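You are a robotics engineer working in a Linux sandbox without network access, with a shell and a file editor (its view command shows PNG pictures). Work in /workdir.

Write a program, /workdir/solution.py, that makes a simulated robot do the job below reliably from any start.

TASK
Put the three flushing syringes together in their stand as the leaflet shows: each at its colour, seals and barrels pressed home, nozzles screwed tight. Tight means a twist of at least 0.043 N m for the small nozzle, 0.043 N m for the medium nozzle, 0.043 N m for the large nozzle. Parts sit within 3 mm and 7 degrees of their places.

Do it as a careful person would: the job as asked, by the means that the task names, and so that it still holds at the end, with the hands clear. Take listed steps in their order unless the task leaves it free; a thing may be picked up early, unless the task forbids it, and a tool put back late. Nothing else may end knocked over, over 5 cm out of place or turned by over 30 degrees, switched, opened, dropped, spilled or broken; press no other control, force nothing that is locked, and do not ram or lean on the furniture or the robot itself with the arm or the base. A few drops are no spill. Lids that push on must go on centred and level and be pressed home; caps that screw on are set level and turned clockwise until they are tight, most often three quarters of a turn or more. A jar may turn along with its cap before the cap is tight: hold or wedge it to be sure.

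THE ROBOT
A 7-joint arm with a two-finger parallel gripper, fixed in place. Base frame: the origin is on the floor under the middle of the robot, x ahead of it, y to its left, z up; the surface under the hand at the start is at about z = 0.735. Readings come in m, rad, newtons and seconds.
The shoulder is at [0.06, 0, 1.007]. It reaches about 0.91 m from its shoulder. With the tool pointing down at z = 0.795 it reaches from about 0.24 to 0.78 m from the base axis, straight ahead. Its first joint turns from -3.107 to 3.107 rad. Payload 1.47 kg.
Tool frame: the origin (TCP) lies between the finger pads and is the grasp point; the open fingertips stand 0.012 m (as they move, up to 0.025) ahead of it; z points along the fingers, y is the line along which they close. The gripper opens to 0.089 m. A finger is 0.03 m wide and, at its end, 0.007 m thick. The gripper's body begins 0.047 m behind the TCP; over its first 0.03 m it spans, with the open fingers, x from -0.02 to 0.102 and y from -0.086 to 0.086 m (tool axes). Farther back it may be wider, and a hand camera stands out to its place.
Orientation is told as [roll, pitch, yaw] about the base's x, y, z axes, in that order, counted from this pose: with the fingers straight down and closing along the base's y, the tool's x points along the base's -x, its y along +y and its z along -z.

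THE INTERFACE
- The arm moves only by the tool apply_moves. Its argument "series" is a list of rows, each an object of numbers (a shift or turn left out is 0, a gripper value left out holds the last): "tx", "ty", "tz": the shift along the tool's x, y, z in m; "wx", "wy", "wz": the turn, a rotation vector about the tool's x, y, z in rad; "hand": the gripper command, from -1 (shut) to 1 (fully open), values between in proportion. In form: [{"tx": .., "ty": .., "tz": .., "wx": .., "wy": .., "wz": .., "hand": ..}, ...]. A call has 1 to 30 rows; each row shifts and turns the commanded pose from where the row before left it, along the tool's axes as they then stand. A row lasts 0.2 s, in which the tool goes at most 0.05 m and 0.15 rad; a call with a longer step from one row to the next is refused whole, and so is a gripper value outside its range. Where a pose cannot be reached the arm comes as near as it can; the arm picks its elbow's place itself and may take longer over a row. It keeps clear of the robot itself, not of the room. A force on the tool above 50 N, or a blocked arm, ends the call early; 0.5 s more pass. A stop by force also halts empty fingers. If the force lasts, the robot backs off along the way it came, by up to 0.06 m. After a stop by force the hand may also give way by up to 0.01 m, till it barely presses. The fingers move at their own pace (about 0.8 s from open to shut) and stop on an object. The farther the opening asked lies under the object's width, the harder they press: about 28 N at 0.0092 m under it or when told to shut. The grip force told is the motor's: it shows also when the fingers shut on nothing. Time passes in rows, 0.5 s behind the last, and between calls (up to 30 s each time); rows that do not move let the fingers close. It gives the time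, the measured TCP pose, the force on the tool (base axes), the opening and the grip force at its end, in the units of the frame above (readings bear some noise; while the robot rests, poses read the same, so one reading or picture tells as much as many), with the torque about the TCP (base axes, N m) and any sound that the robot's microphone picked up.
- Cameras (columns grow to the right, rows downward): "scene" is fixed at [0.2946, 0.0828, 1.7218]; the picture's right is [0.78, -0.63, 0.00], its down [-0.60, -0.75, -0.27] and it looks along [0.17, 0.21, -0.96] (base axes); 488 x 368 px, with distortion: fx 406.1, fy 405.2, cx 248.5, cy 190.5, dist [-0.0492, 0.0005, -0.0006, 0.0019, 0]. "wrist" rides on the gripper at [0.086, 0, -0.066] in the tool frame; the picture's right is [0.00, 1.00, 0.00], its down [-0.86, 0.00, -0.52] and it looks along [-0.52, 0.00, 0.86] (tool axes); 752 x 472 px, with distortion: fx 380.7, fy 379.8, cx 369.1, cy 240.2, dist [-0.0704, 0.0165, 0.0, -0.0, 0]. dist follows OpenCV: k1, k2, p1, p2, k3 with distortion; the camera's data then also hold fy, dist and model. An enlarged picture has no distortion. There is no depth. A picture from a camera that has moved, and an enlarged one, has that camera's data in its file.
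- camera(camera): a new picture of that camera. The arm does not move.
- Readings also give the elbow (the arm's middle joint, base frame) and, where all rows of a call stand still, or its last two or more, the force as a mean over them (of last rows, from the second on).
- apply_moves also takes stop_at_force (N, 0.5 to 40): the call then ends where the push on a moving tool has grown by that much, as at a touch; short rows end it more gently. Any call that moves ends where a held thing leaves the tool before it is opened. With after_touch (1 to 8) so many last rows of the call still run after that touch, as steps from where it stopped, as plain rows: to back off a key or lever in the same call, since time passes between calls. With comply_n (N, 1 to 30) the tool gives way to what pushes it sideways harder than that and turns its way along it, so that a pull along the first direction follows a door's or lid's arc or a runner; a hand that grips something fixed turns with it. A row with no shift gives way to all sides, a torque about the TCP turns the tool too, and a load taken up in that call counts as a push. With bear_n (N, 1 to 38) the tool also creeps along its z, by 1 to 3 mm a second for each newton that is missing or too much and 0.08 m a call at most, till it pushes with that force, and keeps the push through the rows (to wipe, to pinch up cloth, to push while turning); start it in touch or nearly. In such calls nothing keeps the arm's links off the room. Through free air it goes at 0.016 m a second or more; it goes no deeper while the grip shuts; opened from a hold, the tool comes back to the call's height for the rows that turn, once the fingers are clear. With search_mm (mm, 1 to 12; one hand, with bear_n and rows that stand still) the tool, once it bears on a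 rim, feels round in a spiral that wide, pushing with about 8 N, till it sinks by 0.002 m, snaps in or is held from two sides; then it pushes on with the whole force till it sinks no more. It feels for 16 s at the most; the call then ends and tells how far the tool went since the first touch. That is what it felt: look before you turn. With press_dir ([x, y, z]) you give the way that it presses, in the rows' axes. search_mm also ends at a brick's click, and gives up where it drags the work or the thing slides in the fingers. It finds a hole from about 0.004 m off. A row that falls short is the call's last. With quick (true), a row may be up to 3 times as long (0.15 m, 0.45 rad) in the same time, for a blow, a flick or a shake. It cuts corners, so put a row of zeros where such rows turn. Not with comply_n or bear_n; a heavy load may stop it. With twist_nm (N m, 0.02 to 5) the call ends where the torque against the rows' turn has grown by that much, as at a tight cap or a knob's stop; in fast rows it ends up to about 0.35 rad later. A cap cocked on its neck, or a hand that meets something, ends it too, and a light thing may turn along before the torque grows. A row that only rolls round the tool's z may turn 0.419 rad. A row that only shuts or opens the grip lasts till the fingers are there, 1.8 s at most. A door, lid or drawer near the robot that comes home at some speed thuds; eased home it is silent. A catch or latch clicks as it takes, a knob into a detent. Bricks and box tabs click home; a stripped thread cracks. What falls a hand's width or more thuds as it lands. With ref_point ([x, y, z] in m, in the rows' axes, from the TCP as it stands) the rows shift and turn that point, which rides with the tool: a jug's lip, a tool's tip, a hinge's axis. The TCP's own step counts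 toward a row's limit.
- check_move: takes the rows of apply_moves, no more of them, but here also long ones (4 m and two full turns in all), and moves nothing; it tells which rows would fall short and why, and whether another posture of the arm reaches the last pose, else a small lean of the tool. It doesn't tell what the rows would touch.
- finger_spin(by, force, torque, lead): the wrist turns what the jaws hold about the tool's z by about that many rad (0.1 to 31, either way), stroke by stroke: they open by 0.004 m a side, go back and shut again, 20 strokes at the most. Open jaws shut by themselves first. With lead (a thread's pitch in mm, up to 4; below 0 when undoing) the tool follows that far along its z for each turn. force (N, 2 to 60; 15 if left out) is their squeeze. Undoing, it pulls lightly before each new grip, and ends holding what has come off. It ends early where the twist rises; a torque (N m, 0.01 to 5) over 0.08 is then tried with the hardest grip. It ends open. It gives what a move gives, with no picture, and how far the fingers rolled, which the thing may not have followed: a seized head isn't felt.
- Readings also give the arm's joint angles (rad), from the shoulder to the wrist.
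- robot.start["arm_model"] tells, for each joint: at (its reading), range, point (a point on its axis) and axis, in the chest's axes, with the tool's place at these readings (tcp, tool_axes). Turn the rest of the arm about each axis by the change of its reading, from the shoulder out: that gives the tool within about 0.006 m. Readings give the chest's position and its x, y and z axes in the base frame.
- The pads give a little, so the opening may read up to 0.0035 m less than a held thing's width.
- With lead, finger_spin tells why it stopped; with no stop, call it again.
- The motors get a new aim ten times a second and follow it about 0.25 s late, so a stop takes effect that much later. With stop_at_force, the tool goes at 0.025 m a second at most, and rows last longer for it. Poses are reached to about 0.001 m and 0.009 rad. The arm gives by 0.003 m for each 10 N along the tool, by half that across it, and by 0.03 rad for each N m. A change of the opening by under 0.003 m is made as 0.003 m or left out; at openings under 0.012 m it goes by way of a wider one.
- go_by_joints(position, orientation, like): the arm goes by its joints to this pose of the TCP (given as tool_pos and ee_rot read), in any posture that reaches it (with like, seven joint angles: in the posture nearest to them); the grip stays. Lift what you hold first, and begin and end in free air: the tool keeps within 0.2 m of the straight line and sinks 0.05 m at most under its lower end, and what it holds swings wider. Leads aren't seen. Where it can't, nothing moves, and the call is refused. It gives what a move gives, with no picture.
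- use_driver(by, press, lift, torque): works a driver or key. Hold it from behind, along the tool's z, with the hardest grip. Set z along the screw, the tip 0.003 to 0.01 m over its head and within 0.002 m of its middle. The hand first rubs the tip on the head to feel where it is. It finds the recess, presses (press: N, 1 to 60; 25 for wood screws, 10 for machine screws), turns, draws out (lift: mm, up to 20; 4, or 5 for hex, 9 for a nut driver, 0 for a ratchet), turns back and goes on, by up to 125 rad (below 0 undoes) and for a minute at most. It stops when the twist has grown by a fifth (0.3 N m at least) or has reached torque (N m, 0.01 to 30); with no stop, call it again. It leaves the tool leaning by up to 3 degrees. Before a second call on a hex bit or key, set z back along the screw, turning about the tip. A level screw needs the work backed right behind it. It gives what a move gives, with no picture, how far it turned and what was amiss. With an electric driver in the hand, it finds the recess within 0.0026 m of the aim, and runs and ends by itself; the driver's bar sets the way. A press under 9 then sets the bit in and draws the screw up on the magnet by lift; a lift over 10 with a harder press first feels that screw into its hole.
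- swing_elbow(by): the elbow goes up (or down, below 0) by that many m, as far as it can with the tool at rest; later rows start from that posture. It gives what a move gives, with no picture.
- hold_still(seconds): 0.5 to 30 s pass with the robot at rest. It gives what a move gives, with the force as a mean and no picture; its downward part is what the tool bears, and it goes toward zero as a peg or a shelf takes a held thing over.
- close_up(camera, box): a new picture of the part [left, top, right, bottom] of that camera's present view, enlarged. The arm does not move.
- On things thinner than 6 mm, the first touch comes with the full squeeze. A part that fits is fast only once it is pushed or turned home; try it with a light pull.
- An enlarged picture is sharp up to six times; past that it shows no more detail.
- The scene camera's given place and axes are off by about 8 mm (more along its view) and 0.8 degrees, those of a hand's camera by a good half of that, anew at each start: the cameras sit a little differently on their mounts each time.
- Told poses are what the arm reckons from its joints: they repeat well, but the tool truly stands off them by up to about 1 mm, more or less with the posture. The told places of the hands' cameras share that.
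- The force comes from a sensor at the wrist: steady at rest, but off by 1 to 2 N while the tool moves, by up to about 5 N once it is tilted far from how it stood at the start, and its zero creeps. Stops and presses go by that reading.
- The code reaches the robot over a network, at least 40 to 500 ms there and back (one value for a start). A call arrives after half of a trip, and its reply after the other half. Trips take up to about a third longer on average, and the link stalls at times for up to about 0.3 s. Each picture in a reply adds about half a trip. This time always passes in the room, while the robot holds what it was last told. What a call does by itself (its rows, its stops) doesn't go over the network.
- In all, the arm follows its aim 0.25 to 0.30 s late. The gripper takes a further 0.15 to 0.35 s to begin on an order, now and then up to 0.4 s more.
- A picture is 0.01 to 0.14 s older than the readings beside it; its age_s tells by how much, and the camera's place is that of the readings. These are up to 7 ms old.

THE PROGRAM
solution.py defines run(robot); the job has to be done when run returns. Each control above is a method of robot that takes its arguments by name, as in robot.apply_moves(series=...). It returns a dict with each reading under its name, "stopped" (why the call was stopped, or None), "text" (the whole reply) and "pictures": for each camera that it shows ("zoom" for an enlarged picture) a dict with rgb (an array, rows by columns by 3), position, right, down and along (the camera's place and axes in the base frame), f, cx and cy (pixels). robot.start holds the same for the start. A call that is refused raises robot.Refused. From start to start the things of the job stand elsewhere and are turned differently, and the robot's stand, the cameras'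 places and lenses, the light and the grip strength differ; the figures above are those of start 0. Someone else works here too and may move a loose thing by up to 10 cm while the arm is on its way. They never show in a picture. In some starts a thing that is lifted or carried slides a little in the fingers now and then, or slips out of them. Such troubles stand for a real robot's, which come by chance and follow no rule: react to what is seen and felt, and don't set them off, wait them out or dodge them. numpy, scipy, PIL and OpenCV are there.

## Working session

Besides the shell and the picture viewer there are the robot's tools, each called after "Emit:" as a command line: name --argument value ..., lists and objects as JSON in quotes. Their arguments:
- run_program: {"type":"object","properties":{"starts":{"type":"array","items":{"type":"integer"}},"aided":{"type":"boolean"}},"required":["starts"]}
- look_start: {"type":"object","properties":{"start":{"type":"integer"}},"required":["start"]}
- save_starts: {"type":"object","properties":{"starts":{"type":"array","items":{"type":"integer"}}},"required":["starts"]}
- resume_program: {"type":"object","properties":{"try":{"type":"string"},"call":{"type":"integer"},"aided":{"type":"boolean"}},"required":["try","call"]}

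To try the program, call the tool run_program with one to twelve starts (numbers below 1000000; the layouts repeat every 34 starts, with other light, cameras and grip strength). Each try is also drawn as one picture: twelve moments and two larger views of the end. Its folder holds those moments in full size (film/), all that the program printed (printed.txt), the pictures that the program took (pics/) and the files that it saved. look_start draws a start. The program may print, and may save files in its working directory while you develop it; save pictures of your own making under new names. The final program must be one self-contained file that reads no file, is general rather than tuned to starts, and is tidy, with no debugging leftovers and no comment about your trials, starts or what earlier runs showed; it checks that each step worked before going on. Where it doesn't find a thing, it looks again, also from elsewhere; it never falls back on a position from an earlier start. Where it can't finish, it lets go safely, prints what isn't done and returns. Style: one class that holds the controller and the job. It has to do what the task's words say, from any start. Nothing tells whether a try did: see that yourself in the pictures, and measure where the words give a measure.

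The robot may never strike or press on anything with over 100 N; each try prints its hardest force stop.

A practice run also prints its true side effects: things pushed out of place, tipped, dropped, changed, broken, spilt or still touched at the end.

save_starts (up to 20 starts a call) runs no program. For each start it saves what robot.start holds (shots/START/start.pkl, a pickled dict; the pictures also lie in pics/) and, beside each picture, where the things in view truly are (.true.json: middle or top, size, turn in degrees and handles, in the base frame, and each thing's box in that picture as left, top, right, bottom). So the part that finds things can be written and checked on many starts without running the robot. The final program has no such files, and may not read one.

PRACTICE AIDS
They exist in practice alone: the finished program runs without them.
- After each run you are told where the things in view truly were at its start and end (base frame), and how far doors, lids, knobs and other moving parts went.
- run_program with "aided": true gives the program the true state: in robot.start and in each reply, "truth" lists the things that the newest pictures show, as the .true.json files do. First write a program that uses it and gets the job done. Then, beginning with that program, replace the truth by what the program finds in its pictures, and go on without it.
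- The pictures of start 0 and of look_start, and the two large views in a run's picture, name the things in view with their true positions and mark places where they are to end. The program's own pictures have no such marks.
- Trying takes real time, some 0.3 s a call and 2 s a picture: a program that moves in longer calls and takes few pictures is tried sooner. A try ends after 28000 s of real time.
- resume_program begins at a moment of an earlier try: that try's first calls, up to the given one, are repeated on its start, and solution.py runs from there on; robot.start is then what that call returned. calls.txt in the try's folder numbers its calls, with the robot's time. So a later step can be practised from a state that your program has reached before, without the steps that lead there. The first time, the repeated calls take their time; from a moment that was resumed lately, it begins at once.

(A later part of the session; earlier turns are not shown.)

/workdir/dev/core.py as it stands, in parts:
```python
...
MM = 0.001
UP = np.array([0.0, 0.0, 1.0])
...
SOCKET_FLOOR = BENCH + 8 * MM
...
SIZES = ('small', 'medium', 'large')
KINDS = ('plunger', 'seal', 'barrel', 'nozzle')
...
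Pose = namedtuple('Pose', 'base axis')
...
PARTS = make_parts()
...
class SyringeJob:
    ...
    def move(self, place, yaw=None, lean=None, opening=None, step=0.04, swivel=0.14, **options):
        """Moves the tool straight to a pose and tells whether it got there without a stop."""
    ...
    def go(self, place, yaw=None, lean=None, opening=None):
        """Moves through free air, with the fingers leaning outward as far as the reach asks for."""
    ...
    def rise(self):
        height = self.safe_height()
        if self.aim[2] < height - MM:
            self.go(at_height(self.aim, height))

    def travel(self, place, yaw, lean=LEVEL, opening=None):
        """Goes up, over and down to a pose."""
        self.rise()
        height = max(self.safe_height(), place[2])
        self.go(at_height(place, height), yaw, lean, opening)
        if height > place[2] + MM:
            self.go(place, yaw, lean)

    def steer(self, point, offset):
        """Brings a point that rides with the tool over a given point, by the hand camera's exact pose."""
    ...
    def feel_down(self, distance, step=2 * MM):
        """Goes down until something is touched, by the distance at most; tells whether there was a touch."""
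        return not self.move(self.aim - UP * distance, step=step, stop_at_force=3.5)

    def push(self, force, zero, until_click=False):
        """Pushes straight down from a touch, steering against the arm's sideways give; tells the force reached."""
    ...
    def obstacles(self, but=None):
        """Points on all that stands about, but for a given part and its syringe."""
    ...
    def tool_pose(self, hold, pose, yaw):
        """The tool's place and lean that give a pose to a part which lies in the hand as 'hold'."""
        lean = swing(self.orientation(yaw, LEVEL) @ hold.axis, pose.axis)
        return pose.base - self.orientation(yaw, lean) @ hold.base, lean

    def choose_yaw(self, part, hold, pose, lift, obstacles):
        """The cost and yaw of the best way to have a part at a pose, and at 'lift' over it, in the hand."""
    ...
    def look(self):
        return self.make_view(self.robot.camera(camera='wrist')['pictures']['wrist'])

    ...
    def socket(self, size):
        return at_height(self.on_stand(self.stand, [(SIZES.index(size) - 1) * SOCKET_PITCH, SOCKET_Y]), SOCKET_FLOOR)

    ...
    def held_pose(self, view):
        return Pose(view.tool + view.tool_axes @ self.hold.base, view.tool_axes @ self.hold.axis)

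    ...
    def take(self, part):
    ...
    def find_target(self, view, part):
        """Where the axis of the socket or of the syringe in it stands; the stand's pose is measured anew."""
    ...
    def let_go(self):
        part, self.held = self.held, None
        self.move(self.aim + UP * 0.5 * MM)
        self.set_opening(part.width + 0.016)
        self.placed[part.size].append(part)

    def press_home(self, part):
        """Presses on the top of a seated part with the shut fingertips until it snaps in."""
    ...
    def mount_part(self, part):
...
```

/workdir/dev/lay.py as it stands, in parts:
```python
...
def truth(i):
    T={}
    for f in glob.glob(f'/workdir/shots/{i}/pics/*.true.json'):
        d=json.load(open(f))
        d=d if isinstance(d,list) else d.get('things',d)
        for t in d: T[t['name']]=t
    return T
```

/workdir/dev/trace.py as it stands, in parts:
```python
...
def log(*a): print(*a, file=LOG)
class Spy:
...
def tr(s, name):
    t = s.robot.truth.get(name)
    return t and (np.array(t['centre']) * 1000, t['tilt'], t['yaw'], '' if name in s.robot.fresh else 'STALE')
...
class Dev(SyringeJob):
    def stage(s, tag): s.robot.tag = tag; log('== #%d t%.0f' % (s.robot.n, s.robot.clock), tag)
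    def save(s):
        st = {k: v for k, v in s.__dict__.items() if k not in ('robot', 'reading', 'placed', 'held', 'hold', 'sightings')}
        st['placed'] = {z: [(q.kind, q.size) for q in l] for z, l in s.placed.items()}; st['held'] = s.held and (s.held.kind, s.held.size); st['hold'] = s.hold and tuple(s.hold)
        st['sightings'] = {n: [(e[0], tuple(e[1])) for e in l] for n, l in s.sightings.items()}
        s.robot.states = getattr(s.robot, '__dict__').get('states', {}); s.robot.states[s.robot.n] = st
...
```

```bash
cd /workdir && cat dev/trace.py dev/off.py dev/lay.py dev/mont.py; ls runs/017_start0 runs/017_start0/film; nproc; free -g
```

```text
# ---------------------------------------------------------------------- development tracing (not part of the program)
import pickle, traceback, time
np.set_printoptions(precision=2, suppress=True, linewidth=220)
LOG = open('trace.txt', 'w', buffering=1)
def log(*a): print(*a, file=LOG)
class Spy:
    def __init__(s, robot): s.r = robot; s.start = robot.start; s.Refused = robot.Refused; s.n = 0; s.truth = {}; s.fresh = set(); s.pics = []; s.clock = 0; s.tag = ''; s.note(robot.start)
    def note(s, r):
        s.clock = r.get('clock', s.clock)
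        if r.get('pictures'):
            s.fresh = set()
            for t in r.get('truth', []): s.truth[t['name']] = t; s.fresh.add(t['name'])
    def __getattr__(s, name):
        f = getattr(s.r, name)
        def call(**k):
            r = f(**k); s.n += 1; s.note(r)
            if name == 'apply_moves':
                o = {a: b for a, b in k.items() if a != 'series'}
                if o or r['stopped'] or r.get('heard') or abs(r['ft_force'][2]) > 3:
                    log('      #%d t%.0f' % (s.n, s.clock), o or '', len(k['series']), np.array(r['tool_pos']) * 1000, r['ee_rot'], 'F', r['ft_force'], 'Tz', r['ft_torque'][2], 'gap', r['finger_gap'], r.get('heard') or '', (r['stopped'] or '')[:75])
            for cam, p in (r.get('pictures') or {}).items():
                j = s.job
                s.pics.append(dict(n=s.n, tag=s.tag, cam=cam, pic={a: b for a, b in p.items() if a != 'rgb'}, sum=int(p['rgb'].sum()), gap=j.gap, mount=j.mount.copy(), stand=None if j.stand is None else np.array(j.stand), held=j.held and j.held.name, hold=j.hold and tuple(j.hold), placed={z: [q.name for q in l] for z, l in j.placed.items()}, truth=r.get('truth'), clock=s.clock))
            return r
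        return call
def tr(s, name):
    t = s.robot.truth.get(name)
    return t and (np.array(t['centre']) * 1000, t['tilt'], t['yaw'], '' if name in s.robot.fresh else 'STALE')
def mid(part, pose): return (pose.base + pose.axis * part.height / 2) * 1000
class Dev(SyringeJob):
    def stage(s, tag): s.robot.tag = tag; log('== #%d t%.0f' % (s.robot.n, s.robot.clock), tag)
    def save(s):
        st = {k: v for k, v in s.__dict__.items() if k not in ('robot', 'reading', 'placed', 'held', 'hold', 'sightings')}
        st['placed'] = {z: [(q.kind, q.size) for q in l] for z, l in s.placed.items()}; st['held'] = s.held and (s.held.kind, s.held.size); st['hold'] = s.hold and tuple(s.hold)
        st['sightings'] = {n: [(e[0], tuple(e[1])) for e in l] for n, l in s.sightings.items()}
        s.robot.states = getattr(s.robot, '__dict__').get('states', {}); s.robot.states[s.robot.n] = st
    def calibrate(s):
        s.stage('calibrate'); super().calibrate(); log('mount', s.mount * 1000, 'stand', s.stand[:2] * 1000, np.degrees(s.stand[2]), tr(s, 'syringe stand'), 'bias', s.bias * 1000)
    def fit_mount(s, v, st):
        r = super().fit_mount(v, st); log('shares', np.array(r[2])); return r
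    def survey(s):
        s.stage('survey'); super().survey()
        for p in PARTS.values(): log('  ', p.name, [(round(a, 2), mid(p, b)) for a, b in s.sightings[p.name]], tr(s, p.name))
    def locate(s, part):
        s.save(); s.stage('locate ' + part.name); r = super().locate(part)
        log('  located', mid(part, r[0]), r[0].base[2], tr(s, part.name), 'hold', r[1].base * 1000, r[1].axis, 'rel yaw %.2f' % (r[2] - s.azimuth(r[0].base))); s.robot.tag = 'take ' + part.name; return r
    def take(s, part):
        super().take(part); log('  hold', s.hold.base * 1000, s.hold.axis, 'gap', s.gap)
        s.robot.tag = 'lifted ' + part.name; s.check_hold(s.look())
    def check_hold(s, view):
        part, before = s.held, s.held_pose(view); r = super().check_hold(view); h = s.in_hand(view, r[0]); t = tr(s, part.name)
        log('  in hand', h.base * 1000, 'tilt %.1f' % np.degrees(np.arcsin(h.axis[0])), 'q %.2f' % r[1], 'gap', s.gap, 'truth-belief', t and ((t[0] - mid(part, before)) @ view.tool_axes, t[1], t[3])); return r
    def find_target(s, view, part):
        r = super().find_target(view, part); log('  target', None if r is None else (r * 1000, (r - s.socket(part.size)) * 1000), tr(s, part.size + ' plunger')); return r
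    def seat(s, part):
        s.save(); s.stage('seat ' + part.name); super().seat(part); log('  seated', tr(s, part.name))
    def press_home(s, part):
        s.save(); s.stage('press ' + part.name); super().press_home(part)
    def screw_on(s, part):
        s.save(); s.stage('screw ' + part.name); super().screw_on(part); s.look(); log('  screwed', [tr(s, part.size + ' ' + k) for k in KINDS])
    def mount_part(s, part):
        for i in range(2):
            try: return super().mount_part(part)
            except Setback as e:
                log('SETBACK', e); print('SETBACK', part.name, e); s.look(); log('   ', tr(s, part.name))
                if s.held or any(part is q for q in s.placed[part.size]): raise
                s.rise()
def run(robot):
    spy = Spy(robot); s = Dev(spy); spy.job = s; t0 = time.process_time()
    try: s.run()
    except Exception:
        log(traceback.format_exc()); print(traceback.format_exc()[-300:])
    log('END t', spy.clock, 'cpu', time.process_time() - t0)
    pickle.dump(dict(pics=spy.pics, states=spy.__dict__.get('states')), open('log.pkl', 'wb'))
"""offline helpers"""
import sys, json, pickle, glob, numpy as np, cv2
sys.path.insert(0, '/workdir/dev')
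from PIL import Image
def load_pic(path):
    d = json.load(open(path.replace('.png', '.json'))); d['rgb'] = np.array(Image.open(path).convert('RGB')); return d
class Fake:
    def __init__(s, start): s.start = start
def job(core, i=0):
    return core.SyringeJob(Fake(pickle.load(open(f'/workdir/shots/{i}/start.pkl', 'rb'))))
def draw(img, px, col=(255, 0, 0), k=1, r=1):
    for p in px: cv2.circle(img, (int(round((p[0] + .5) * k * 16 - 8)), int(round((p[1] + .5) * k * 16 - 8))), r * 16, col, -1, cv2.LINE_AA, 4)
import pickle, json, glob, numpy as np
def truth(i):
    T={}
    for f in glob.glob(f'/workdir/shots/{i}/pics/*.true.json'):
        d=json.load(open(f))
        d=d if isinstance(d,list) else d.get('things',d)
        for t in d: T[t['name']]=t
    return T
import sys,cv2,numpy as np
def mont(ims,cols,out,scale=1.0,labels=None):
    h=max(i.shape[0] for i in ims); w=max(i.shape[1] for i in ims)
    rows=(len(ims)+cols-1)//cols; M=np.zeros((rows*h,cols*w,3),np.uint8)
    for k,i in enumerate(ims):
        i=i.copy()
        if labels: cv2.putText(i,str(labels[k]),(5,25),0,0.8,(0,0,255),2)
        M[k//cols*h:k//cols*h+i.shape[0],k%cols*w:k%cols*w+i.shape[1]]=i
    if scale!=1: M=cv2.resize(M,None,fx=scale,fy=scale,interpolation=cv2.INTER_AREA)
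    cv2.imwrite(out,M)
if __name__=='__main__':
    out,cols,scale=sys.argv[1],int(sys.argv[2]),float(sys.argv[3]); fs=sys.argv[4:]
    mont([cv2.imread(f) for f in fs],cols,out,scale,[f.split('/')[-1][:-4] for f in fs])
runs/017_start0:
calls.txt
film
film.png
log.pkl
pics
printed.txt
solution.py
trace.txt

runs/017_start0/film:
00_0s.png
01_29s.png
02_54s.png
03_78s.png
04_101s.png
05_126s.png
06_150s.png
07_184s.png
08_230s.png
09_285s.png
10_358s.png
11_422s.png
2
               total        used        free      shared  buff/cache   available
Mem:               3           0           3           0           0           3
Swap:              0           0           0
```

```bash
cd /workdir && cut -c1-230 runs/017_start0/trace.txt | grep -v '^      #' | head -120; tail -30 runs/017_start0/trace.txt | cut -c1-230; python3 -c "
import sys; sys.path.insert(0,'dev')
from lay import truth
T=truth(0)
for k,v in T.items(): print(k,v)
" | cut -c1-330
```

```text
== #0 t0 calibrate
shares [0.99 1.   1.   1.   1.  ]
mount [ 3.9   0.78  8.95  1.76 -0.39  1.91] stand [441.1  338.71] -158.1154921191613 (array([441., 338., 745.]), 0, -158.0, '') bias [0.39 1.34 0.06]
== #10 t19 survey
   small plunger [(0.66, array([303.07, 555.7 , 788.95]))] (array([303., 555., 789.]), 0, -41.0, '')
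   small seal [(0.84, array([412.24, 560.36, 745.25]))] (array([412., 559., 745.]), 0, -41.0, '')
   small barrel [(0.73, array([602.  ,  75.34, 787.45]))] (array([600.,  75., 788.]), 0, -49.0, '')
   small nozzle [(0.65, array([606.74, 184.55, 757.8 ]))] (array([606., 183., 758.]), 0, -49.0, '')
   medium plunger [(0.94, array([254.4 , 499.38, 794.45]))] (array([254., 498., 795.]), 0, -41.0, '')
   medium seal [(0.92, array([363.59, 503.59, 745.25]))] (array([363., 503., 745.]), 0, -41.0, '')
   medium barrel [(0.84, array([715.47, 174.04, 792.95]))] (array([714., 173., 793.]), 0, -49.0, '')
   medium nozzle [(0.8, array([550.27, 135.45, 757.8 ]))] (array([549., 135., 758.]), 0, -49.0, '')
   large plunger [(0.73, array([352.71, 612.88, 801.1 ]))] (array([352., 612., 801.]), 0, -41.0, '')
   large seal [(0.98, array([315.36, 446.97, 745.25]))] (array([315., 446., 745.]), 0, -41.0, '')
   large barrel [(0.92, array([658.69, 124.91, 799.6 ]))] (array([657., 124., 800.]), 0, -49.0, '')
   large nozzle [(0.92, array([664.11, 233.51, 757.8 ]))] (array([663., 232., 758.]), 0, -49.0, '')
== #16 t29 locate small plunger
  located [303.26 556.2  788.95] 0.7388 (array([303., 555., 789.]), 0, -41.0, '') hold [ 0.   0.  92.3] [-0.  0. -1.] rel yaw -0.50
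  hold [ 0.08 -0.   92.63] [-0. -0. -1.] gap 0.0147
  in hand [-0.82 -0.   94.06] tilt -0.6 q 0.71 gap 0.0147 truth-belief (array([ 1.19, -0.6 , -0.27]), 0, '')
== #32 t48 seat small plunger
  in hand [-0.52  0.   93.51] tilt -1.1 q 0.76 gap 0.0147 truth-belief (array([ 0.58, -1.71, -0.68]), 0, '')
  target (array([523.15, 363.08, 743.  ]), array([0., 0., 0.])) (array([523., 361., 825.]), 0, -69.0, '')
  seated (array([523., 361., 793.]), 0, -69.0, '')
== #52 t69 locate medium plunger
  located [254.14 499.25 794.45] 0.7388 (array([254., 498., 795.]), 0, -41.0, '') hold [  0.    0.  103.3] [-0.  0. -1.] rel yaw -0.50
  hold [  0.12   0.   103.61] [-0. -0. -1.] gap 0.0191
  in hand [ -0.79   0.   106.24] tilt -2.1 q 0.42 gap 0.0191 truth-belief (array([ 0.4 , -0.65, -0.55]), 0, '')
== #68 t85 seat medium plunger
  in hand [ -0.44  -0.   105.05] tilt -1.4 q 0.40 gap 0.0191 truth-belief (array([ 0.65, -0.71, -0.66]), 1, '')
  target (array([444.18, 331.14, 743.  ]), array([0., 0., 0.])) (array([443., 330., 831.]), 1, -69.0, '')
  seated (array([444., 330., 799.]), 1, -69.0, '')
== #88 t106 locate large plunger
  located [352.06 612.97 801.1 ] 0.7388 (array([352., 612., 801.]), 0, -41.0, '') hold [  0.    0.  116.6] [-0.  0. -1.] rel yaw -0.50
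  hold [  0.02   0.   116.92] [ 0.  0. -1.] gap 0.0239
  in hand [ -0.11  -0.   117.72] tilt -0.6 q 0.91 gap 0.0239 truth-belief (array([ 0.78, -1.15, -0.1 ]), 0, '')
== #103 t121 seat large plunger
  in hand [  0.22  -0.   117.5 ] tilt -1.0 q 0.94 gap 0.0239 truth-belief (array([ 0.86, -0.85, -1.06]), 0, '')
  target (array([365.12, 299.69, 743.  ]), array([0., 0., 0.])) (array([364., 298., 838.]), 0, -60.0, '')
  seated (array([365., 299., 806.]), 0, -60.0, '')
== #123 t143 locate small seal
  located [412.79 560.95 745.25] 0.7388 (array([412., 559., 745.]), 0, -41.0, '') hold [ 0.   0.  27.5] [-0.  0. -1.] rel yaw -0.50
  hold [ 0.15 -0.   28.26] [ 0.  0. -1.] gap 0.0172
  in hand [-0.89 -0.   28.97] tilt 1.6 q 0.82 gap 0.0172 truth-belief (array([ 1.51, -1.44, -0.67]), 0, '')
== #139 t158 seat small seal
  in hand [-0.75  0.   28.65] tilt 1.4 q 0.78 gap 0.0172 truth-belief (array([ 0.36, -1.01, -0.48]), 0, '')
  target (array([522.78, 362.31, 743.  ]), array([-0.51, -0.62,  0.  ])) (array([523., 361., 793.]), 0, -69.0, '')
  seated (array([523., 361., 845.]), 0, -60.0, '')
== #156 t176 press small seal
== #174 t194 locate medium seal
  located [397.22 554.07 745.25] 0.7388 (array([397., 552., 745.]), 0, -43.0, '') hold [ 0.   0.  27.5] [-0.  0. -1.] rel yaw -0.50
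  hold [ 0.42  0.   27.63] [-0.01 -0.   -1.  ] gap 0.0212
  in hand [-0.82 -0.   28.92] tilt 0.9 q 0.79 gap 0.0212 truth-belief (array([ 1.47, -1.21,  0.16]), 0, '')
== #199 t223 seat medium seal
  in hand [-1.08  0.   28.83] tilt 1.5 q 0.80 gap 0.0212 truth-belief (array([ 0.88, -0.98, -0.36]), 1, '')
  target (array([443.82, 331.42, 743.  ]), array([-0.34,  0.06,  0.  ])) (array([443., 330., 799.]), 0, -69.0, '')
  seated (array([444., 331., 856.]), 0, -61.0, '')
== #217 t242 press medium seal
== #237 t263 locate large seal
  located [314.9  447.27 745.25] 0.7388 (array([315., 446., 745.]), 0, -41.0, '') hold [ 0.   0.  27.5] [-0.  0. -1.] rel yaw -0.50
  hold [-0.33  0.   28.19] [ 0.  0. -1.] gap 0.026
  in hand [-2.33 -0.   29.93] tilt 2.8 q 0.69 gap 0.026 truth-belief (array([ 0.83, -1.52,  0.01]), 0, '')
== #252 t277 seat large seal
  in hand [-2.26 -0.   29.95] tilt 2.6 q 0.67 gap 0.026 truth-belief (array([ 1.  , -1.47, -0.6 ]), 0, '')
  target (array([364.95, 299.94, 743.  ]), array([-0.08,  0.31,  0.  ])) (array([364., 299., 805.]), 0, -61.0, '')
  seated (array([365., 299., 870.]), 0, -56.0, '')
== #263 t290 press large seal
== #273 t302 locate small barrel
  located [600.8   76.53 787.45] 0.7388 (array([600.,  75., 788.]), 0, -49.0, '') hold [ 0.   0.  83.3] [-0.  0. -1.] rel yaw -0.50
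  hold [-0.43  0.   83.3 ] [ 0. -0. -1.] gap 0.0231
  in hand [-0.03 -0.   82.88] tilt -0.8 q 0.77 gap 0.0231 truth-belief (array([-0.39, -1.69, -0.03]), 0, '')
== #289 t319 seat small barrel
  in hand [-0.16 -0.   82.81] tilt -0.0 q 0.68 gap 0.0231 truth-belief (array([ 0.45, -1.7 , -0.05]), 0, '')
  target (array([523.17, 362.73, 743.  ]), array([ 0.05, -0.22,  0.  ])) (array([523., 361., 793.]), 0, -69.0, '')
  in hand [-0.01 -0.   82.63] tilt -0.4 q 0.73 gap 0.0231 truth-belief (array([ 0.23, -1.26,  0.13]), 0, '')
  target (array([523.23, 362.66, 743.  ]), array([ 0.14, -0.01,  0.  ])) (array([524., 362., 793.]), 0, -69.0, '')
  in hand [ 0.06 -0.   82.45] tilt -0.4 q 0.73 gap 0.0231 truth-belief (array([ 0.47, -1.  , -0.8 ]), 0, '')
  target (array([523.23, 362.73, 743.  ]), array([0.15, 0.02, 0.  ])) (array([524., 362., 793.]), 0, -68.0, '')
  in hand [ 0.12 -0.   82.65] tilt -0.4 q 0.73 gap 0.0231 truth-belief (array([ 0.49, -1.27, -0.11]), 0, '')
  target (array([523.41, 362.77, 743.  ]), array([ 0.19, -0.17,  0.  ])) (array([524., 362., 793.]), 0, -68.0, '')
  in hand [-0.07  0.   82.79] tilt -0.2 q 0.73 gap 0.0231 truth-belief (array([ 0.94, -1.45,  0.04]), 0, '')
  target (array([523.32, 362.5 , 743.  ]), array([ 0.12, -0.24,  0.  ])) (array([524., 361., 793.]), 0, -67.0, '')
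SETBACK the small barrel does not go into its place
    (array([522., 361., 912.]), 0, -20.0, '')
Traceback (most recent call last):
  File "solution.py", line 1044, in run
    try: s.run()
         ~~~~~^^
  File "solution.py", line 967, in run
    self.mount_part(PARTS[kind, size])
    ~~~~~~~~~~~~~~~^^^^^^^^^^^^^^^^^^^
  File "solution.py", line 1037, in mount_part
    try: return super().mount_part(part)
                ~~~~~~~~~~~~~~~~~~^^^^^^
  File "solution.py", line 954, in mount_part
    self.seat(part)
    ~~~~~~~~~^^^^^^
  File "solution.py", line 1030, in seat
    s.save(); s.stage('seat ' + part.name); super().seat(part); log('  seated', tr(s, part.name))
                                            ~~~~~~~~~~~~^^^^^^
  File "solution.py", line 899, in seat
    raise Setback(f'the {part.name} does not go into its place')
<run_path>.Setback: the small barrel does not go into its place

END t 421.5 cpu 19.364888764
  target (array([523.41, 362.77, 743.  ]), array([ 0.19, -0.17,  0.  ])) (array([524., 362., 793.]), 0, -68.0, '')
      #353 t395 {'stop_at_force': 3.5} 8 [523.2 360.9 921.1] [0.002, 0.0, 0.162] F [0.5, 0.0, 0.3] Tz 0.0 gap 0.0231  
      #354 t400 {'stop_at_force': 3.5} 20 [523.4 360.8 857.1] [0.002, 0.0, 0.162] F [0.5, -0.2, 1.8] Tz 0.0 gap 0.0231  stopped in row 19: the force on the tool changed by as much as was asked; t
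  in hand [-0.07  0.   82.79] tilt -0.2 q 0.73 gap 0.0231 truth-belief (array([ 0.94, -1.45,  0.04]), 0, '')
  target (array([523.32, 362.5 , 743.  ]), array([ 0.12, -0.24,  0.  ])) (array([524., 361., 793.]), 0, -67.0, '')
      #371 t415 {'stop_at_force': 3.5} 8 [523.  361.  920.5] [0.002, 0.002, 0.171] F [0.6, -0.1, 0.6] Tz 0.0 gap 0.0231  
      #372 t420 {'stop_at_force': 3.5} 20 [523.7 361.1 856.6] [0.002, 0.002, 0.171] F [0.6, 0.2, 1.6] Tz -0.01 gap 0.0231  stopped in row 19: the force on the tool changed by as much as was asked; t
SETBACK the small barrel does not go into its place
    (array([522., 361., 912.]), 0, -20.0, '')
Traceback (most recent call last):
  File "solution.py", line 1044, in run
    try: s.run()
         ~~~~~^^
  File "solution.py", line 967, in run
    self.mount_part(PARTS[kind, size])
    ~~~~~~~~~~~~~~~^^^^^^^^^^^^^^^^^^^
  File "solution.py", line 1037, in mount_part
    try: return super().mount_part(part)
                ~~~~~~~~~~~~~~~~~~^^^^^^
  File "solution.py", line 954, in mount_part
    self.seat(part)
    ~~~~~~~~~^^^^^^
  File "solution.py", line 1030, in seat
    s.save(); s.stage('seat ' + part.name); super().seat(part); log('  seated', tr(s, part.name))
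                                            ~~~~~~~~~~~~^^^^^^
  File "solution.py", line 899, in seat
    raise Setback(f'the {part.name} does not go into its place')
<run_path>.Setback: the small barrel does not go into its place

END t 421.5 cpu 19.364888764
syringe stand {'name': 'syringe stand', 'centre': [0.441, 0.338, 0.745], 'size': [0.26, 0.08, 0.02], 'yaw': -158.0, 'tilt': 0, 'foot_top_z': [0.735, 0.755], 'box': [193, 136, 272, 239]}
small plunger {'name': 'small plunger', 'centre': [0.303, 0.555, 0.789], 'size': [0.026, 0.026, 0.1], 'yaw': -41.0, 'tilt': 0, 'foot_top_z': [0.739, 0.839], 'box': [126, 141, 145, 163]}
medium plunger {'name': 'medium plunger', 'centre': [0.254, 0.498, 0.795], 'size': [0.03, 0.03, 0.111], 'yaw': -41.0, 'tilt': 0, 'foot_top_z': [0.739, 0.85], 'box': [121, 168, 143, 190]}
large plunger {'name': 'large plunger', 'centre': [0.352, 0.612, 0.801], 'size': [0.035, 0.035, 0.125], 'yaw': -41.0, 'tilt': 0, 'foot_top_z': [0.739, 0.864], 'box': [125, 106, 149, 137]}
small seal {'name': 'small seal', 'centre': [0.412, 0.559, 0.745], 'size': [0.019, 0.019, 0.013], 'yaw': -41.0, 'tilt': 0, 'foot_top_z': [0.739, 0.752], 'box': [169, 127, 176, 135]}
small barrel {'name': 'small barrel', 'centre': [0.6, 0.075, 0.788], 'size': [0.033, 0.033, 0.097], 'yaw': -49.0, 'tilt': 0, 'foot_top_z': [0.739, 0.836], 'box': [344, 213, 364, 233]}
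small nozzle {'name': 'small nozzle', 'centre': [0.606, 0.183, 0.758], 'size': [0.016, 0.016, 0.038], 'yaw': -49.0, 'tilt': 0, 'foot_top_z': [0.739, 0.777], 'box': [320, 187, 327, 195]}
medium seal {'name': 'medium seal', 'centre': [0.363, 0.503, 0.745], 'size': [0.023, 0.023, 0.013], 'yaw': -41.0, 'tilt': 0, 'foot_top_z': [0.739, 0.752], 'box': [165, 152, 175, 162]}
medium barrel {'name': 'medium barrel', 'centre': [0.714, 0.173, 0.793], 'size': [0.037, 0.037, 0.108], 'yaw': -49.0, 'tilt': 0, 'foot_top_z': [0.739, 0.847], 'box': [349, 150, 373, 176]}
medium nozzle {'name': 'medium nozzle', 'centre': [0.549, 0.135, 0.758], 'size': [0.018, 0.018, 0.038], 'yaw': -49.0, 'tilt': 0, 'foot_top_z': [0.739, 0.777], 'box': [316, 216, 324, 225]}
large seal {'name': 'large seal', 'centre': [0.315, 0.446, 0.745], 'size': [0.028, 0.028, 0.013], 'yaw': -41.0, 'tilt': 0, 'foot_top_z': [0.739, 0.752], 'box': [162, 179, 174, 191]}
large barrel {'name': 'large barrel', 'centre': [0.657, 0.124, 0.8], 'size': [0.042, 0.042, 0.122], 'yaw': -49.0, 'tilt': 0, 'foot_top_z': [0.739, 0.861], 'box': [346, 177, 373, 205]}
large nozzle {'name': 'large nozzle', 'centre': [0.663, 0.232, 0.758], 'size': [0.019, 0.019, 0.038], 'yaw': -49.0, 'tilt': 0, 'foot_top_z': [0.739, 0.777], 'box': [323, 158, 331, 168]}
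plunger tray {'name': 'plunger tray', 'centre': [0.333, 0.529, 0.739], 'size': [0.17, 0.24, 0.008], 'yaw': -41.0, 'tilt': 0, 'foot_top_z': [0.735, 0.743], 'box': [118, 115, 191, 203]}
```

View /workdir/runs/017_start0/film.png

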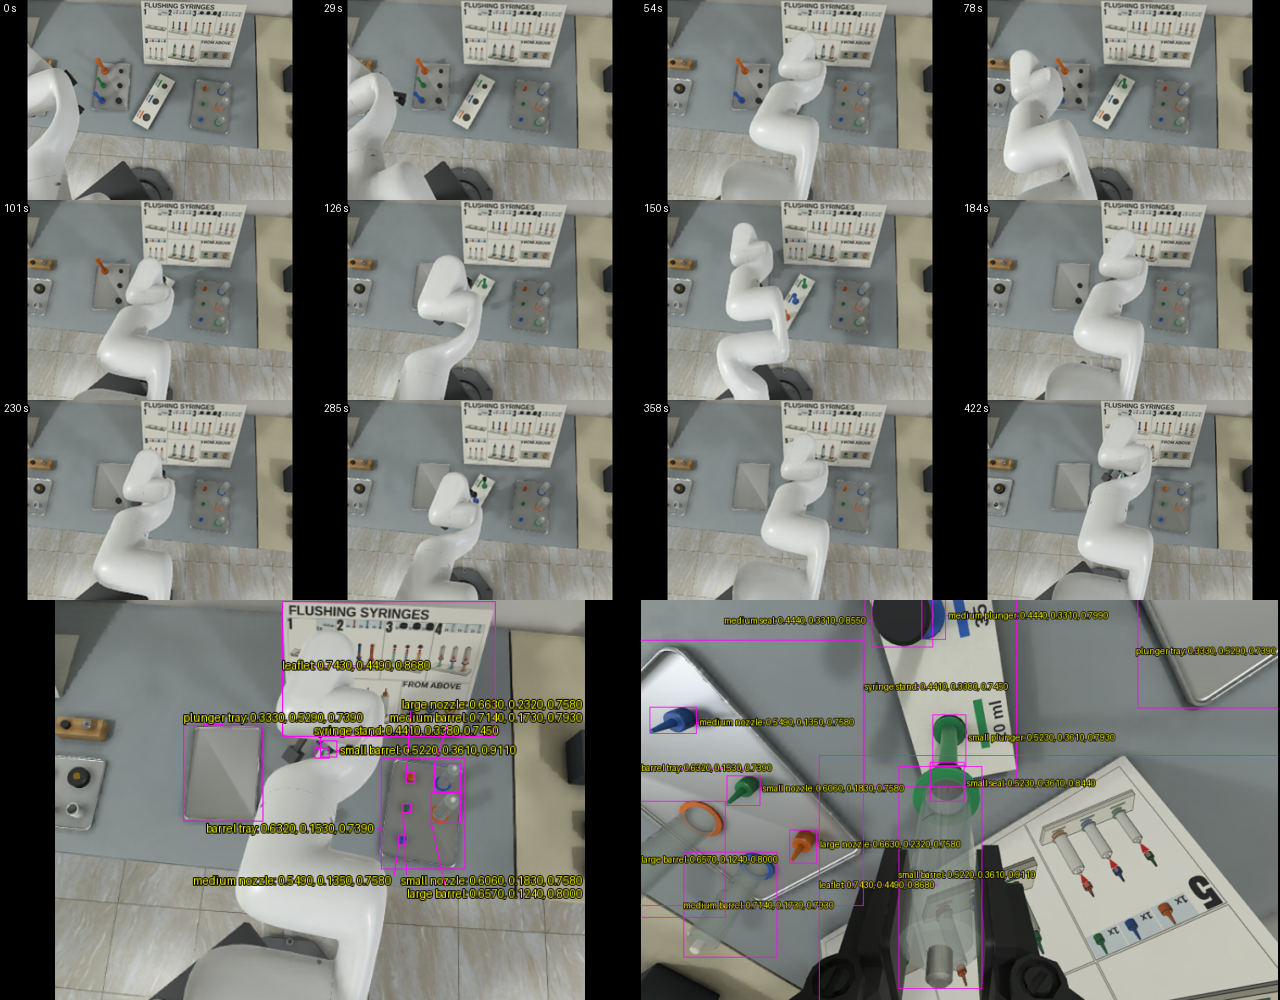

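```bash
cd /workdir && cat > dev/mk.py <<'EOF'
"""python3 dev/mk.py [-r run call] [-x extra.py] : builds solution.py = core + tracing (+ resume state, + experiment)"""
import sys, pickle, base64
a = sys.argv[1:]
src = open('/workdir/dev/core.py').read() + open('/workdir/dev/trace.py').read()
if '-r' in a:
    i = a.index('-r'); st = pickle.load(open(f'/workdir/runs/{a[i+1]}/log.pkl', 'rb'))['states']
    n = int(a[i+2]); s = st[n]
    src += f"\nRESUME = ({n}, pickle.loads(__import__('base64').b64decode({base64.b64encode(pickle.dumps(s))!r})))\n"
if '-x' in a: src += open(a[a.index('-x') + 1]).read()
open('/workdir/solution.py', 'w').write(src)
compile(src, 's', 'exec')
EOF
python3 - <<'EOF'
import re
s=open('/workdir/dev/trace.py').read()
s=s.replace("def run(robot):\n    spy = Spy(robot); s = Dev(spy); spy.job = s; t0 = time.process_time()\n    try: s.run()",
"""RESUME = None
def load(s):
    n, st = RESUME; st = dict(st); s.robot.n = n
    st['placed'] = {z: [PARTS[k] for k in l] for z, l in st['placed'].items()}; st['held'] = st['held'] and PARTS[st['held']]; st['hold'] = st['hold'] and Pose(*st['hold'])
    st['sightings'] = {k: [(e[0], Pose(*e[1])) for e in l] for k, l in st['sightings'].items()}
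    s.__dict__.update(st)
def main(s): s.run()
def run(robot):
    spy = Spy(robot); s = Dev(spy); spy.job = s; t0 = time.process_time()
    if RESUME: load(s)
    try: main(s)""")
open('/workdir/dev/trace.py','w').write(s)
import pickle
print(list(pickle.load(open('/workdir/runs/017_start0/log.pkl','rb'))['states']))
EOF
head -5 runs/017_start0/calls.txt; sed -n 285,292p runs/017_start0/calls.txt | cut -c1-200
cat > dev/x1.py <<'EOF'
def main(s):
    for size in SIZES:
        part = PARTS['barrel', size]
        if not s.held: s.take(part)
        s.save(); s.stage('seat ' + part.name)
        floor = s.socket(size)
        _, yaw = s.choose_yaw(part, s.hold, Pose(floor + UP * part.seat, UP), part.mouth - part.seat + 0.02, s.obstacles(part))
        place, lean = s.tool_pose(s.hold, Pose(floor + UP * (part.mouth + 0.02), UP), yaw)
        s.travel(place, yaw, lean); view = s.look(); target = s.find_target(view, part)
        place, lean = s.tool_pose(s.hold, Pose(target + UP * (part.mouth + 3 * MM), UP), yaw)
        s.go(place, yaw, lean); s.steer(target, s.hold.base)
        s.feel_down(0.014); s.feel_down(0.11, step=4 * MM)
        seat = s.held_pose(s.look()).base[2] - SOCKET_FLOOR
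        log('SEAT', size, seat * 1000, tr(s, part.name), tr(s, size + ' seal'), tr(s, size + ' plunger'))
        s.push(15, s.load)
        seat = s.held_pose(s.look()).base[2] - SOCKET_FLOOR
        log('SEAT15', size, seat * 1000, tr(s, part.name))
        s.move(s.aim + UP * 0.003)
        part = PARTS['barrel', size] = part._replace(seat=seat + 0.5 * MM, home=seat - 0.7 * MM); s.held = part
        s.let_go(); s.look(); log('FREE', tr(s, part.name))
        try: s.press_home(part)
        except Setback as e: log('SETBACK', e)
        s.rise(); s.look(); log('HOME', [tr(s, size + ' ' + k) for k in KINDS[:3]], s.robot.truth[part.name])
    s.save()
EOF
python3 dev/mk.py -r 017_start0 289 -x dev/x1.py
```

```text
[16, 32, 52, 68, 88, 103, 123, 139, 156, 174, 199, 217, 237, 252, 263, 273, 289]
1 3.1 s apply_moves
2 3.4 s camera
3 7.8 s apply_moves
4 8.1 s camera
5 11.5 s apply_moves
285 317.7 s apply_moves
286 318.0 s camera
287 319.1 s apply_moves
288 319.4 s camera
289 319.8 s close_up
290 321.6 s apply_moves
291 324.0 s apply_moves
292 325.2 s apply_moves
```

Emit:
resume_program --try "017_start0" --call 289 --aided true

```text
start 0: the program ran to its end; ended at 493 s after 153 calls; force stops 0; side effects: none; picture: runs/018_start0/film.png
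truly, at the start (base frame, m): syringe stand middle [0.441, 0.338, 0.745], turned -158.0 degrees; small plunger middle [0.303, 0.555, 0.789], turned -41.0 degrees; medium plunger middle [0.254, 0.498, 0.795], turned -41.0 degrees; large plunger middle [0.352, 0.612, 0.801], turned -41.0 degrees; small seal middle [0.412, 0.559, 0.745], turned -41.0 degrees; small barrel middle [0.6, 0.075, 0.788], turned -49.0 degrees; small nozzle middle [0.606, 0.183, 0.758], turned -49.0 degrees; medium seal middle [0.363, 0.503, 0.745], turned -41.0 degrees; medium barrel middle [0.714, 0.173, 0.793], turned -49.0 degrees; medium nozzle middle [0.549, 0.135, 0.758], turned -49.0 degrees; large seal middle [0.315, 0.446, 0.745], turned -41.0 degrees; large barrel middle [0.657, 0.124, 0.8], turned -49.0 degrees; large nozzle middle [0.663, 0.232, 0.758], turned -49.0 degrees; plunger tray middle [0.333, 0.529, 0.739], turned -41.0 degrees
truly, at the end (base frame, m): syringe stand middle [0.441, 0.338, 0.745], turned -158.0 degrees; small plunger middle [0.523, 0.362, 0.793], turned -69.0 degrees; medium plunger middle [0.444, 0.331, 0.799], turned -71.0 degrees; large plunger middle [0.366, 0.299, 0.805], turned -61.0 degrees; small seal middle [0.523, 0.362, 0.844], turned -60.0 degrees; small barrel middle [0.523, 0.362, 0.815], turned -19.0 degrees; small nozzle middle [0.606, 0.183, 0.758], turned -49.0 degrees; medium seal middle [0.444, 0.331, 0.855], turned -64.0 degrees; medium barrel middle [0.444, 0.331, 0.82], turned -22.0 degrees; medium nozzle middle [0.549, 0.135, 0.758], turned -49.0 degrees; large seal middle [0.366, 0.299, 0.868], turned -56.0 degrees; large barrel middle [0.366, 0.299, 0.827], turned -17.0 degrees; large nozzle middle [0.663, 0.232, 0.758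], turned -49.0 degrees; plunger tray middle [0.333, 0.529, 0.739], turned -41.0 degrees; barrel tray middle [0.632, 0.153, 0.739], turned -49.0 degrees; leaflet middle [0.743, 0.449, 0.868], turned -42.0 degrees
```

```bash
cd /workdir && ls runs | tail -3 && cut -c1-260 runs/018_start0/trace.txt
```

```text
016_start0
017_start0
018_start0
== #289 t320 seat small barrel
  target (array([523.38, 362.54, 743.  ]), array([ 0.03, -0.3 ,  0.  ])) (array([523., 361., 793.]), 0, -69.0, '')
      #303 t336 {'stop_at_force': 3.5} 8 [522.5 361.3 922.6] [-0.005, 0.003, 0.162] F [0.1, -0.1, 0.5] Tz 0.0 gap 0.0231  
      #304 t341 {'stop_at_force': 3.5} 28 [522.5 361.2 856.6] [-0.003, 0.0, 0.162] F [0.4, -0.3, 1.4] Tz -0.01 gap 0.0231  stopped in row 20: the force on the tool changed by as much as was asked; t
SEAT small 30.04546156666499 (array([523., 361., 822.]), 0, -19.0, '') (array([523., 361., 844.]), 0, -60.0, '') (array([523., 361., 793.]), 0, -69.0, '')
      #306 t342  1 [523.6 362.3 855.5] [-0.002, -0.005, 0.163] F [0.3, -0.5, 5.3] Tz -0.01 gap 0.0231  
      #307 t344  1 [523.2 362.4 855. ] [0.002, -0.009, 0.162] F [0.5, -0.4, 9.3] Tz 0.0 gap 0.0231  
      #308 t344  1 [523.2 361.9 854.6] [0.003, -0.012, 0.162] F [0.3, -0.2, 12.7] Tz -0.01 gap 0.0231  
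      #309 t346  1 [523.5 362.2 854.3] [0.005, -0.016, 0.162] F [0.0, -0.4, 15.3] Tz 0.0 gap 0.0231  
SEAT15 small 28.06191775579736 (array([524., 363., 820.]), 1, -19.0, '')
      #311 t347  1 [522.5 361.2 853.5] [0.005, -0.009, 0.162] F [1.0, 0.2, 10.5] Tz 0.0 gap 0.0231  
      #312 t348  1 [522.6 361.  853.5] [0.005, -0.007, 0.164] F [0.5, 0.4, 9.0] Tz 0.0 gap 0.0231  
FREE (array([523., 362., 819.]), 0, -19.0, '')
== #314 t350 press small barrel
      #326 t362 {'stop_at_force': 3.5} 7 [524.3 361.2 892.1] [0.0, 0.0, 0.164] F [0.3, 0.0, 1.6] Tz 0.0 gap 0.0  stopped in row 7: the force on the tool changed by as much as was asked; th
      #327 t363  1 [524.2 362.6 892. ] [0.002, -0.005, 0.164] F [0.4, -0.4, 5.7] Tz 0.0 gap 0.0  
      #328 t364  1 [525.7 361.9 891.8] [0.005, -0.009, 0.164] F [-0.2, -0.3, 10.6] Tz 0.0 gap 0.0  
      #329 t365  1 [525.1 361.8 891.6] [0.007, -0.014, 0.164] F [0.1, -0.4, 15.8] Tz 0.0 gap 0.0  
      #330 t366  1 [525.4 362.  891.1] [0.011, -0.014, 0.162] F [0.6, -0.4, 18.9] Tz 0.0 gap 0.0  
      #331 t367  1 [524.4 361.7 886.9] [0.012, -0.016, 0.162] F [0.3, -0.4, 19.8] Tz 0.0 gap 0.0 snap 
HOME [(array([523., 362., 793.]), 0, -69.0, ''), (array([523., 362., 844.]), 0, -60.0, ''), (array([523., 362., 815.]), 0, -19.0, '')] {'name': 'small barrel', 'centre': [0.523, 0.362, 0.815], 'size': [0.033, 0.033, 0.097], 'yaw': -19.0, 'tilt': 0, 'foot_top_z
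== #334 t369 locate medium barrel
  located [714.73 174.27 792.95] 0.7388 (array([714., 173., 793.]), 0, -49.0, '') hold [ 0.   0.  94.3] [-0.  0. -1.] rel yaw -0.50
      #343 t384 {'stop_at_force': 4} 10 [713.3 173.2 831.1] [0.002, 0.005, -0.237] F [0.5, -0.3, 0.5] Tz 0.0 gap 0.0483  
  hold [-0.71  0.   94.6 ] [ 0.  0. -1.] gap 0.0279
  in hand [ 0.03 -0.   93.56] tilt -0.7 q 0.73 gap 0.0279 truth-belief (array([ 0.72, -1.3 ,  0.26]), 0, '')
== #350 t389 seat medium barrel
  target (array([444.4 , 331.58, 743.  ]), array([-0.02,  0.34,  0.  ])) (array([444., 331., 799.]), 0, -68.0, '')
      #361 t402 {'stop_at_force': 3.5} 8 [444.3 330.3 944.8] [0.002, 0.005, 0.21] F [0.8, -0.1, 0.6] Tz 0.0 gap 0.0279  
      #362 t407 {'stop_at_force': 3.5} 28 [444.2 329.8 861.8] [0.002, 0.005, 0.21] F [0.5, 0.1, 1.1] Tz 0.0 gap 0.0279  stopped in row 23: the force on the tool changed by as much as was asked; t
SEAT medium 24.119639433483165 (array([444., 330., 822.]), 0, -23.0, '') (array([444., 330., 855.]), 0, -64.0, '') (array([444., 330., 799.]), 0, -71.0, '')
      #364 t409  1 [444.2 330.3 861.7] [0.002, 0.004, 0.211] F [0.0, -0.9, 6.8] Tz 0.0 gap 0.0279  
      #365 t410  1 [445.  330.9 861.3] [0.0, 0.005, 0.211] F [-2.0, -2.0, 13.6] Tz 0.0 gap 0.0279  
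      #366 t411  1 [445.  330.6 861.2] [0.004, 0.002, 0.211] F [-1.6, -1.2, 14.6] Tz 0.0 gap 0.0279  
      #367 t412  1 [444.5 330.5 861.2] [0.006, -0.003, 0.209] F [-0.2, -1.1, 15.7] Tz 0.0 gap 0.0279  
SEAT15 medium 23.970744472319836 (array([445., 331., 821.]), 1, -23.0, '')
      #369 t413  1 [444.8 330.2 861.5] [0.006, -0.001, 0.211] F [0.0, -0.2, 11.1] Tz 0.0 gap 0.0279  
      #370 t414  1 [444.8 330.2 861.5] [0.006, -0.001, 0.211] F [0.2, 0.0, 11.2] Tz 0.0 gap 0.0279  
FREE (array([445., 331., 822.]), 0, -22.0, '')
== #372 t416 press medium barrel
      #379 t424 {'stop_at_force': 3.5} 7 [445.  330.1 900. ] [0.0, 0.005, 0.211] F [0.4, -0.2, 1.3] Tz 0.0 gap 0.0  stopped in row 6: the force on the tool changed by as much as was asked; th
      #380 t426  1 [445.4 330.3 899.8] [0.002, 0.0, 0.211] F [0.4, -0.2, 6.8] Tz 0.0 gap 0.0  
      #381 t426  1 [446.4 331.5 899.7] [0.005, -0.005, 0.209] F [0.3, -0.9, 12.3] Tz -0.01 gap 0.0  
      #382 t428  1 [446.5 331.4 899.5] [0.007, -0.01, 0.209] F [0.3, -1.0, 17.1] Tz 0.0 gap 0.0  
      #383 t428  1 [445.6 330.6 898.3] [0.01, -0.012, 0.211] F [-0.3, -0.3, 20.4] Tz 0.0 gap 0.0 snap 
HOME [(array([444., 331., 799.]), 0, -71.0, ''), (array([444., 331., 855.]), 0, -64.0, ''), (array([444., 331., 820.]), 0, -22.0, '')] {'name': 'medium barrel', 'centre': [0.444, 0.331, 0.82], 'size': [0.037, 0.037, 0.108], 'yaw': -22.0, 'tilt': 0, 'foot_top_z
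== #386 t431 locate large barrel
  located [657.81 125.76 799.6 ] 0.7388 (array([657., 124., 800.]), 0, -49.0, '') hold [  0.    0.  107.6] [-0.  0. -1.] rel yaw -0.50
      #395 t442 {'stop_at_force': 4} 10 [657.2 124.  846.2] [0.0, -0.002, -0.29] F [0.7, -0.3, 0.8] Tz 0.0 gap 0.0531  
  hold [  0.1    0.   108.06] [-0.  0. -1.] gap 0.0323
  in hand [  0.53  -0.   107.25] tilt -1.0 q 0.90 gap 0.0323 truth-belief (array([ 0.09, -1.23, -0.64]), 0, '')
== #401 t446 seat large barrel
  target (array([365.21, 299.88, 743.  ]), array([0.37, 0.54, 0.  ])) (array([365., 299., 805.]), 0, -61.0, '')
      #414 t461 {'stop_at_force': 3.5} 8 [365.  298.8 971.6] [-0.002, -0.004, 0.276] F [0.6, -0.1, 0.5] Tz -0.01 gap 0.0323  
      #415 t467 {'stop_at_force': 3.5} 28 [365.8 298.9 874.9] [-0.002, -0.004, 0.276] F [0.5, -0.2, 1.4] Tz -0.01 gap 0.0323  stopped in row 27: the force on the tool changed by as much as was asked; t
SEAT large 24.305122448961104 (array([366., 299., 828.]), 0, -17.0, '') (array([366., 299., 868.]), 0, -57.0, '') (array([366., 299., 805.]), 0, -61.0, '')
      #417 t469  1 [366.7 299.6 874.9] [-0.002, -0.002, 0.276] F [-0.8, -1.4, 8.2] Tz -0.01 gap 0.0323  
      #418 t470  1 [366.5 299.8 874.8] [-0.002, -0.004, 0.276] F [-0.9, -2.5, 15.1] Tz -0.01 gap 0.0323  
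SEAT15 large 23.742610942140473 (array([366., 300., 828.]), 0, -17.0, '')
      #420 t471  1 [366.2 299.4 874.9] [0.0, -0.007, 0.276] F [-0.3, -0.6, 9.2] Tz 0.0 gap 0.0323  
      #421 t472  1 [365.8 299.2 875.1] [0.0, -0.009, 0.276] F [0.3, -0.7, 9.2] Tz 0.0 gap 0.0323  
FREE (array([366., 299., 828.]), 0, -17.0, '')
== #423 t474 press large barrel
      #434 t485 {'stop_at_force': 3.5} 7 [364.7 297.6 913.6] [0.003, 0.0, 0.276] F [0.6, 0.2, 1.5] Tz -0.01 gap 0.0  stopped in row 6: the force on the tool changed by as much as was asked; th
      #435 t486  1 [365.6 298.3 913.3] [0.007, -0.005, 0.276] F [0.1, -0.5, 7.7] Tz -0.01 gap 0.0  
      #436 t487  1 [366.5 298.2 913.2] [0.009, -0.009, 0.276] F [-0.3, -0.8, 13.3] Tz -0.01 gap 0.0  
      #437 t488  1 [366.2 298.6 913.1] [0.011, -0.015, 0.276] F [-0.8, -1.8, 19.9] Tz -0.01 gap 0.0  
      #438 t489  1 [365.7 298.4 912.9] [0.014, -0.021, 0.276] F [-1.1, -0.9, 25.8] Tz -0.01 gap 0.0  
      #439 t490  1 [365.4 298.8 911.9] [0.014, -0.023, 0.276] F [-0.8, -1.6, 29.9] Tz -0.02 gap 0.0 snap 
HOME [(array([366., 299., 805.]), 0, -61.0, ''), (array([366., 299., 868.]), 0, -56.0, ''), (array([366., 299., 827.]), 0, -17.0, '')] {'name': 'large barrel', 'centre': [0.366, 0.299, 0.827], 'size': [0.042, 0.042, 0.122], 'yaw': -17.0, 'tilt': 0, 'foot_top_z
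END t 492.5 cpu 3.5136450420000003
```

```bash
cd /workdir && python3 - <<'EOF'
import pickle
print(list(pickle.load(open('/workdir/runs/018_start0/log.pkl','rb'))['states']))
EOF
cat > dev/x2.py <<'EOF'
def main(s):
    for size in SIZES:
        s.placed[size] = [PARTS[k, size] for k in KINDS[:3]]
    for size in SIZES:
        s.mount_part(PARTS['nozzle', size])
    s.save()
_sm = Dev.set_opening
def so(s, o):
    _sm(s, o)
    if s.robot.tag.startswith('screw') and o > 0:
        s.look(); size = s.robot.tag.split()[1]; log('   open', s.yaw, [tr(s, size + ' ' + k) for k in KINDS[2:]])
Dev.set_opening = so
EOF
python3 dev/mk.py -r 018_start0 442 -x dev/x2.py
```

```text
[289, 314, 334, 350, 372, 386, 401, 423, 442]
```

Emit:
resume_program --try "018_start0" --call 442 --aided true

```text
start 0: the program ran to its end; ended at 831 s after 260 calls; force stops 0; side effects: none; picture: runs/019_start0/film.png
truly, at the start (base frame, m): syringe stand middle [0.441, 0.338, 0.745], turned -158.0 degrees; small plunger middle [0.303, 0.555, 0.789], turned -41.0 degrees; medium plunger middle [0.254, 0.498, 0.795], turned -41.0 degrees; large plunger middle [0.352, 0.612, 0.801], turned -41.0 degrees; small seal middle [0.412, 0.559, 0.745], turned -41.0 degrees; small barrel middle [0.6, 0.075, 0.788], turned -49.0 degrees; small nozzle middle [0.606, 0.183, 0.758], turned -49.0 degrees; medium seal middle [0.363, 0.503, 0.745], turned -41.0 degrees; medium barrel middle [0.714, 0.173, 0.793], turned -49.0 degrees; medium nozzle middle [0.549, 0.135, 0.758], turned -49.0 degrees; large seal middle [0.315, 0.446, 0.745], turned -41.0 degrees; large barrel middle [0.657, 0.124, 0.8], turned -49.0 degrees; large nozzle middle [0.663, 0.232, 0.758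], turned -49.0 degrees; plunger tray middle [0.333, 0.529, 0.739], turned -41.0 degrees
truly, at the end (base frame, m): syringe stand middle [0.441, 0.338, 0.745], turned -158.0 degrees; small plunger middle [0.524, 0.362, 0.793], turned -154.0 degrees; medium plunger middle [0.444, 0.33, 0.799], turned -98.0 degrees; large plunger middle [0.365, 0.298, 0.805], turned -71.0 degrees; small seal middle [0.524, 0.362, 0.844], turned -145.0 degrees; small barrel middle [0.524, 0.362, 0.815], turned -105.0 degrees; small nozzle middle [0.523, 0.362, 0.873], turned -107.0 degrees; medium seal middle [0.444, 0.33, 0.855], turned -91.0 degrees; medium barrel middle [0.444, 0.33, 0.82], turned -49.0 degrees; medium nozzle middle [0.444, 0.33, 0.885], turned -42.0 degrees; large seal middle [0.365, 0.298, 0.868], turned -67.0 degrees; large barrel middle [0.365, 0.298, 0.827], turned -28.0 degrees; large nozzle middle [0.365, 0.298, 0.898], turned -29.0 degrees; plunger tray middle [0.333, 0.529, 0.739], turned -41.0 degrees; barrel tray middle [0.632, 0.153, 0.739], turned -49.0 degrees; leaflet middle [0.743, 0.449, 0.868], turned -42.0 degrees
```

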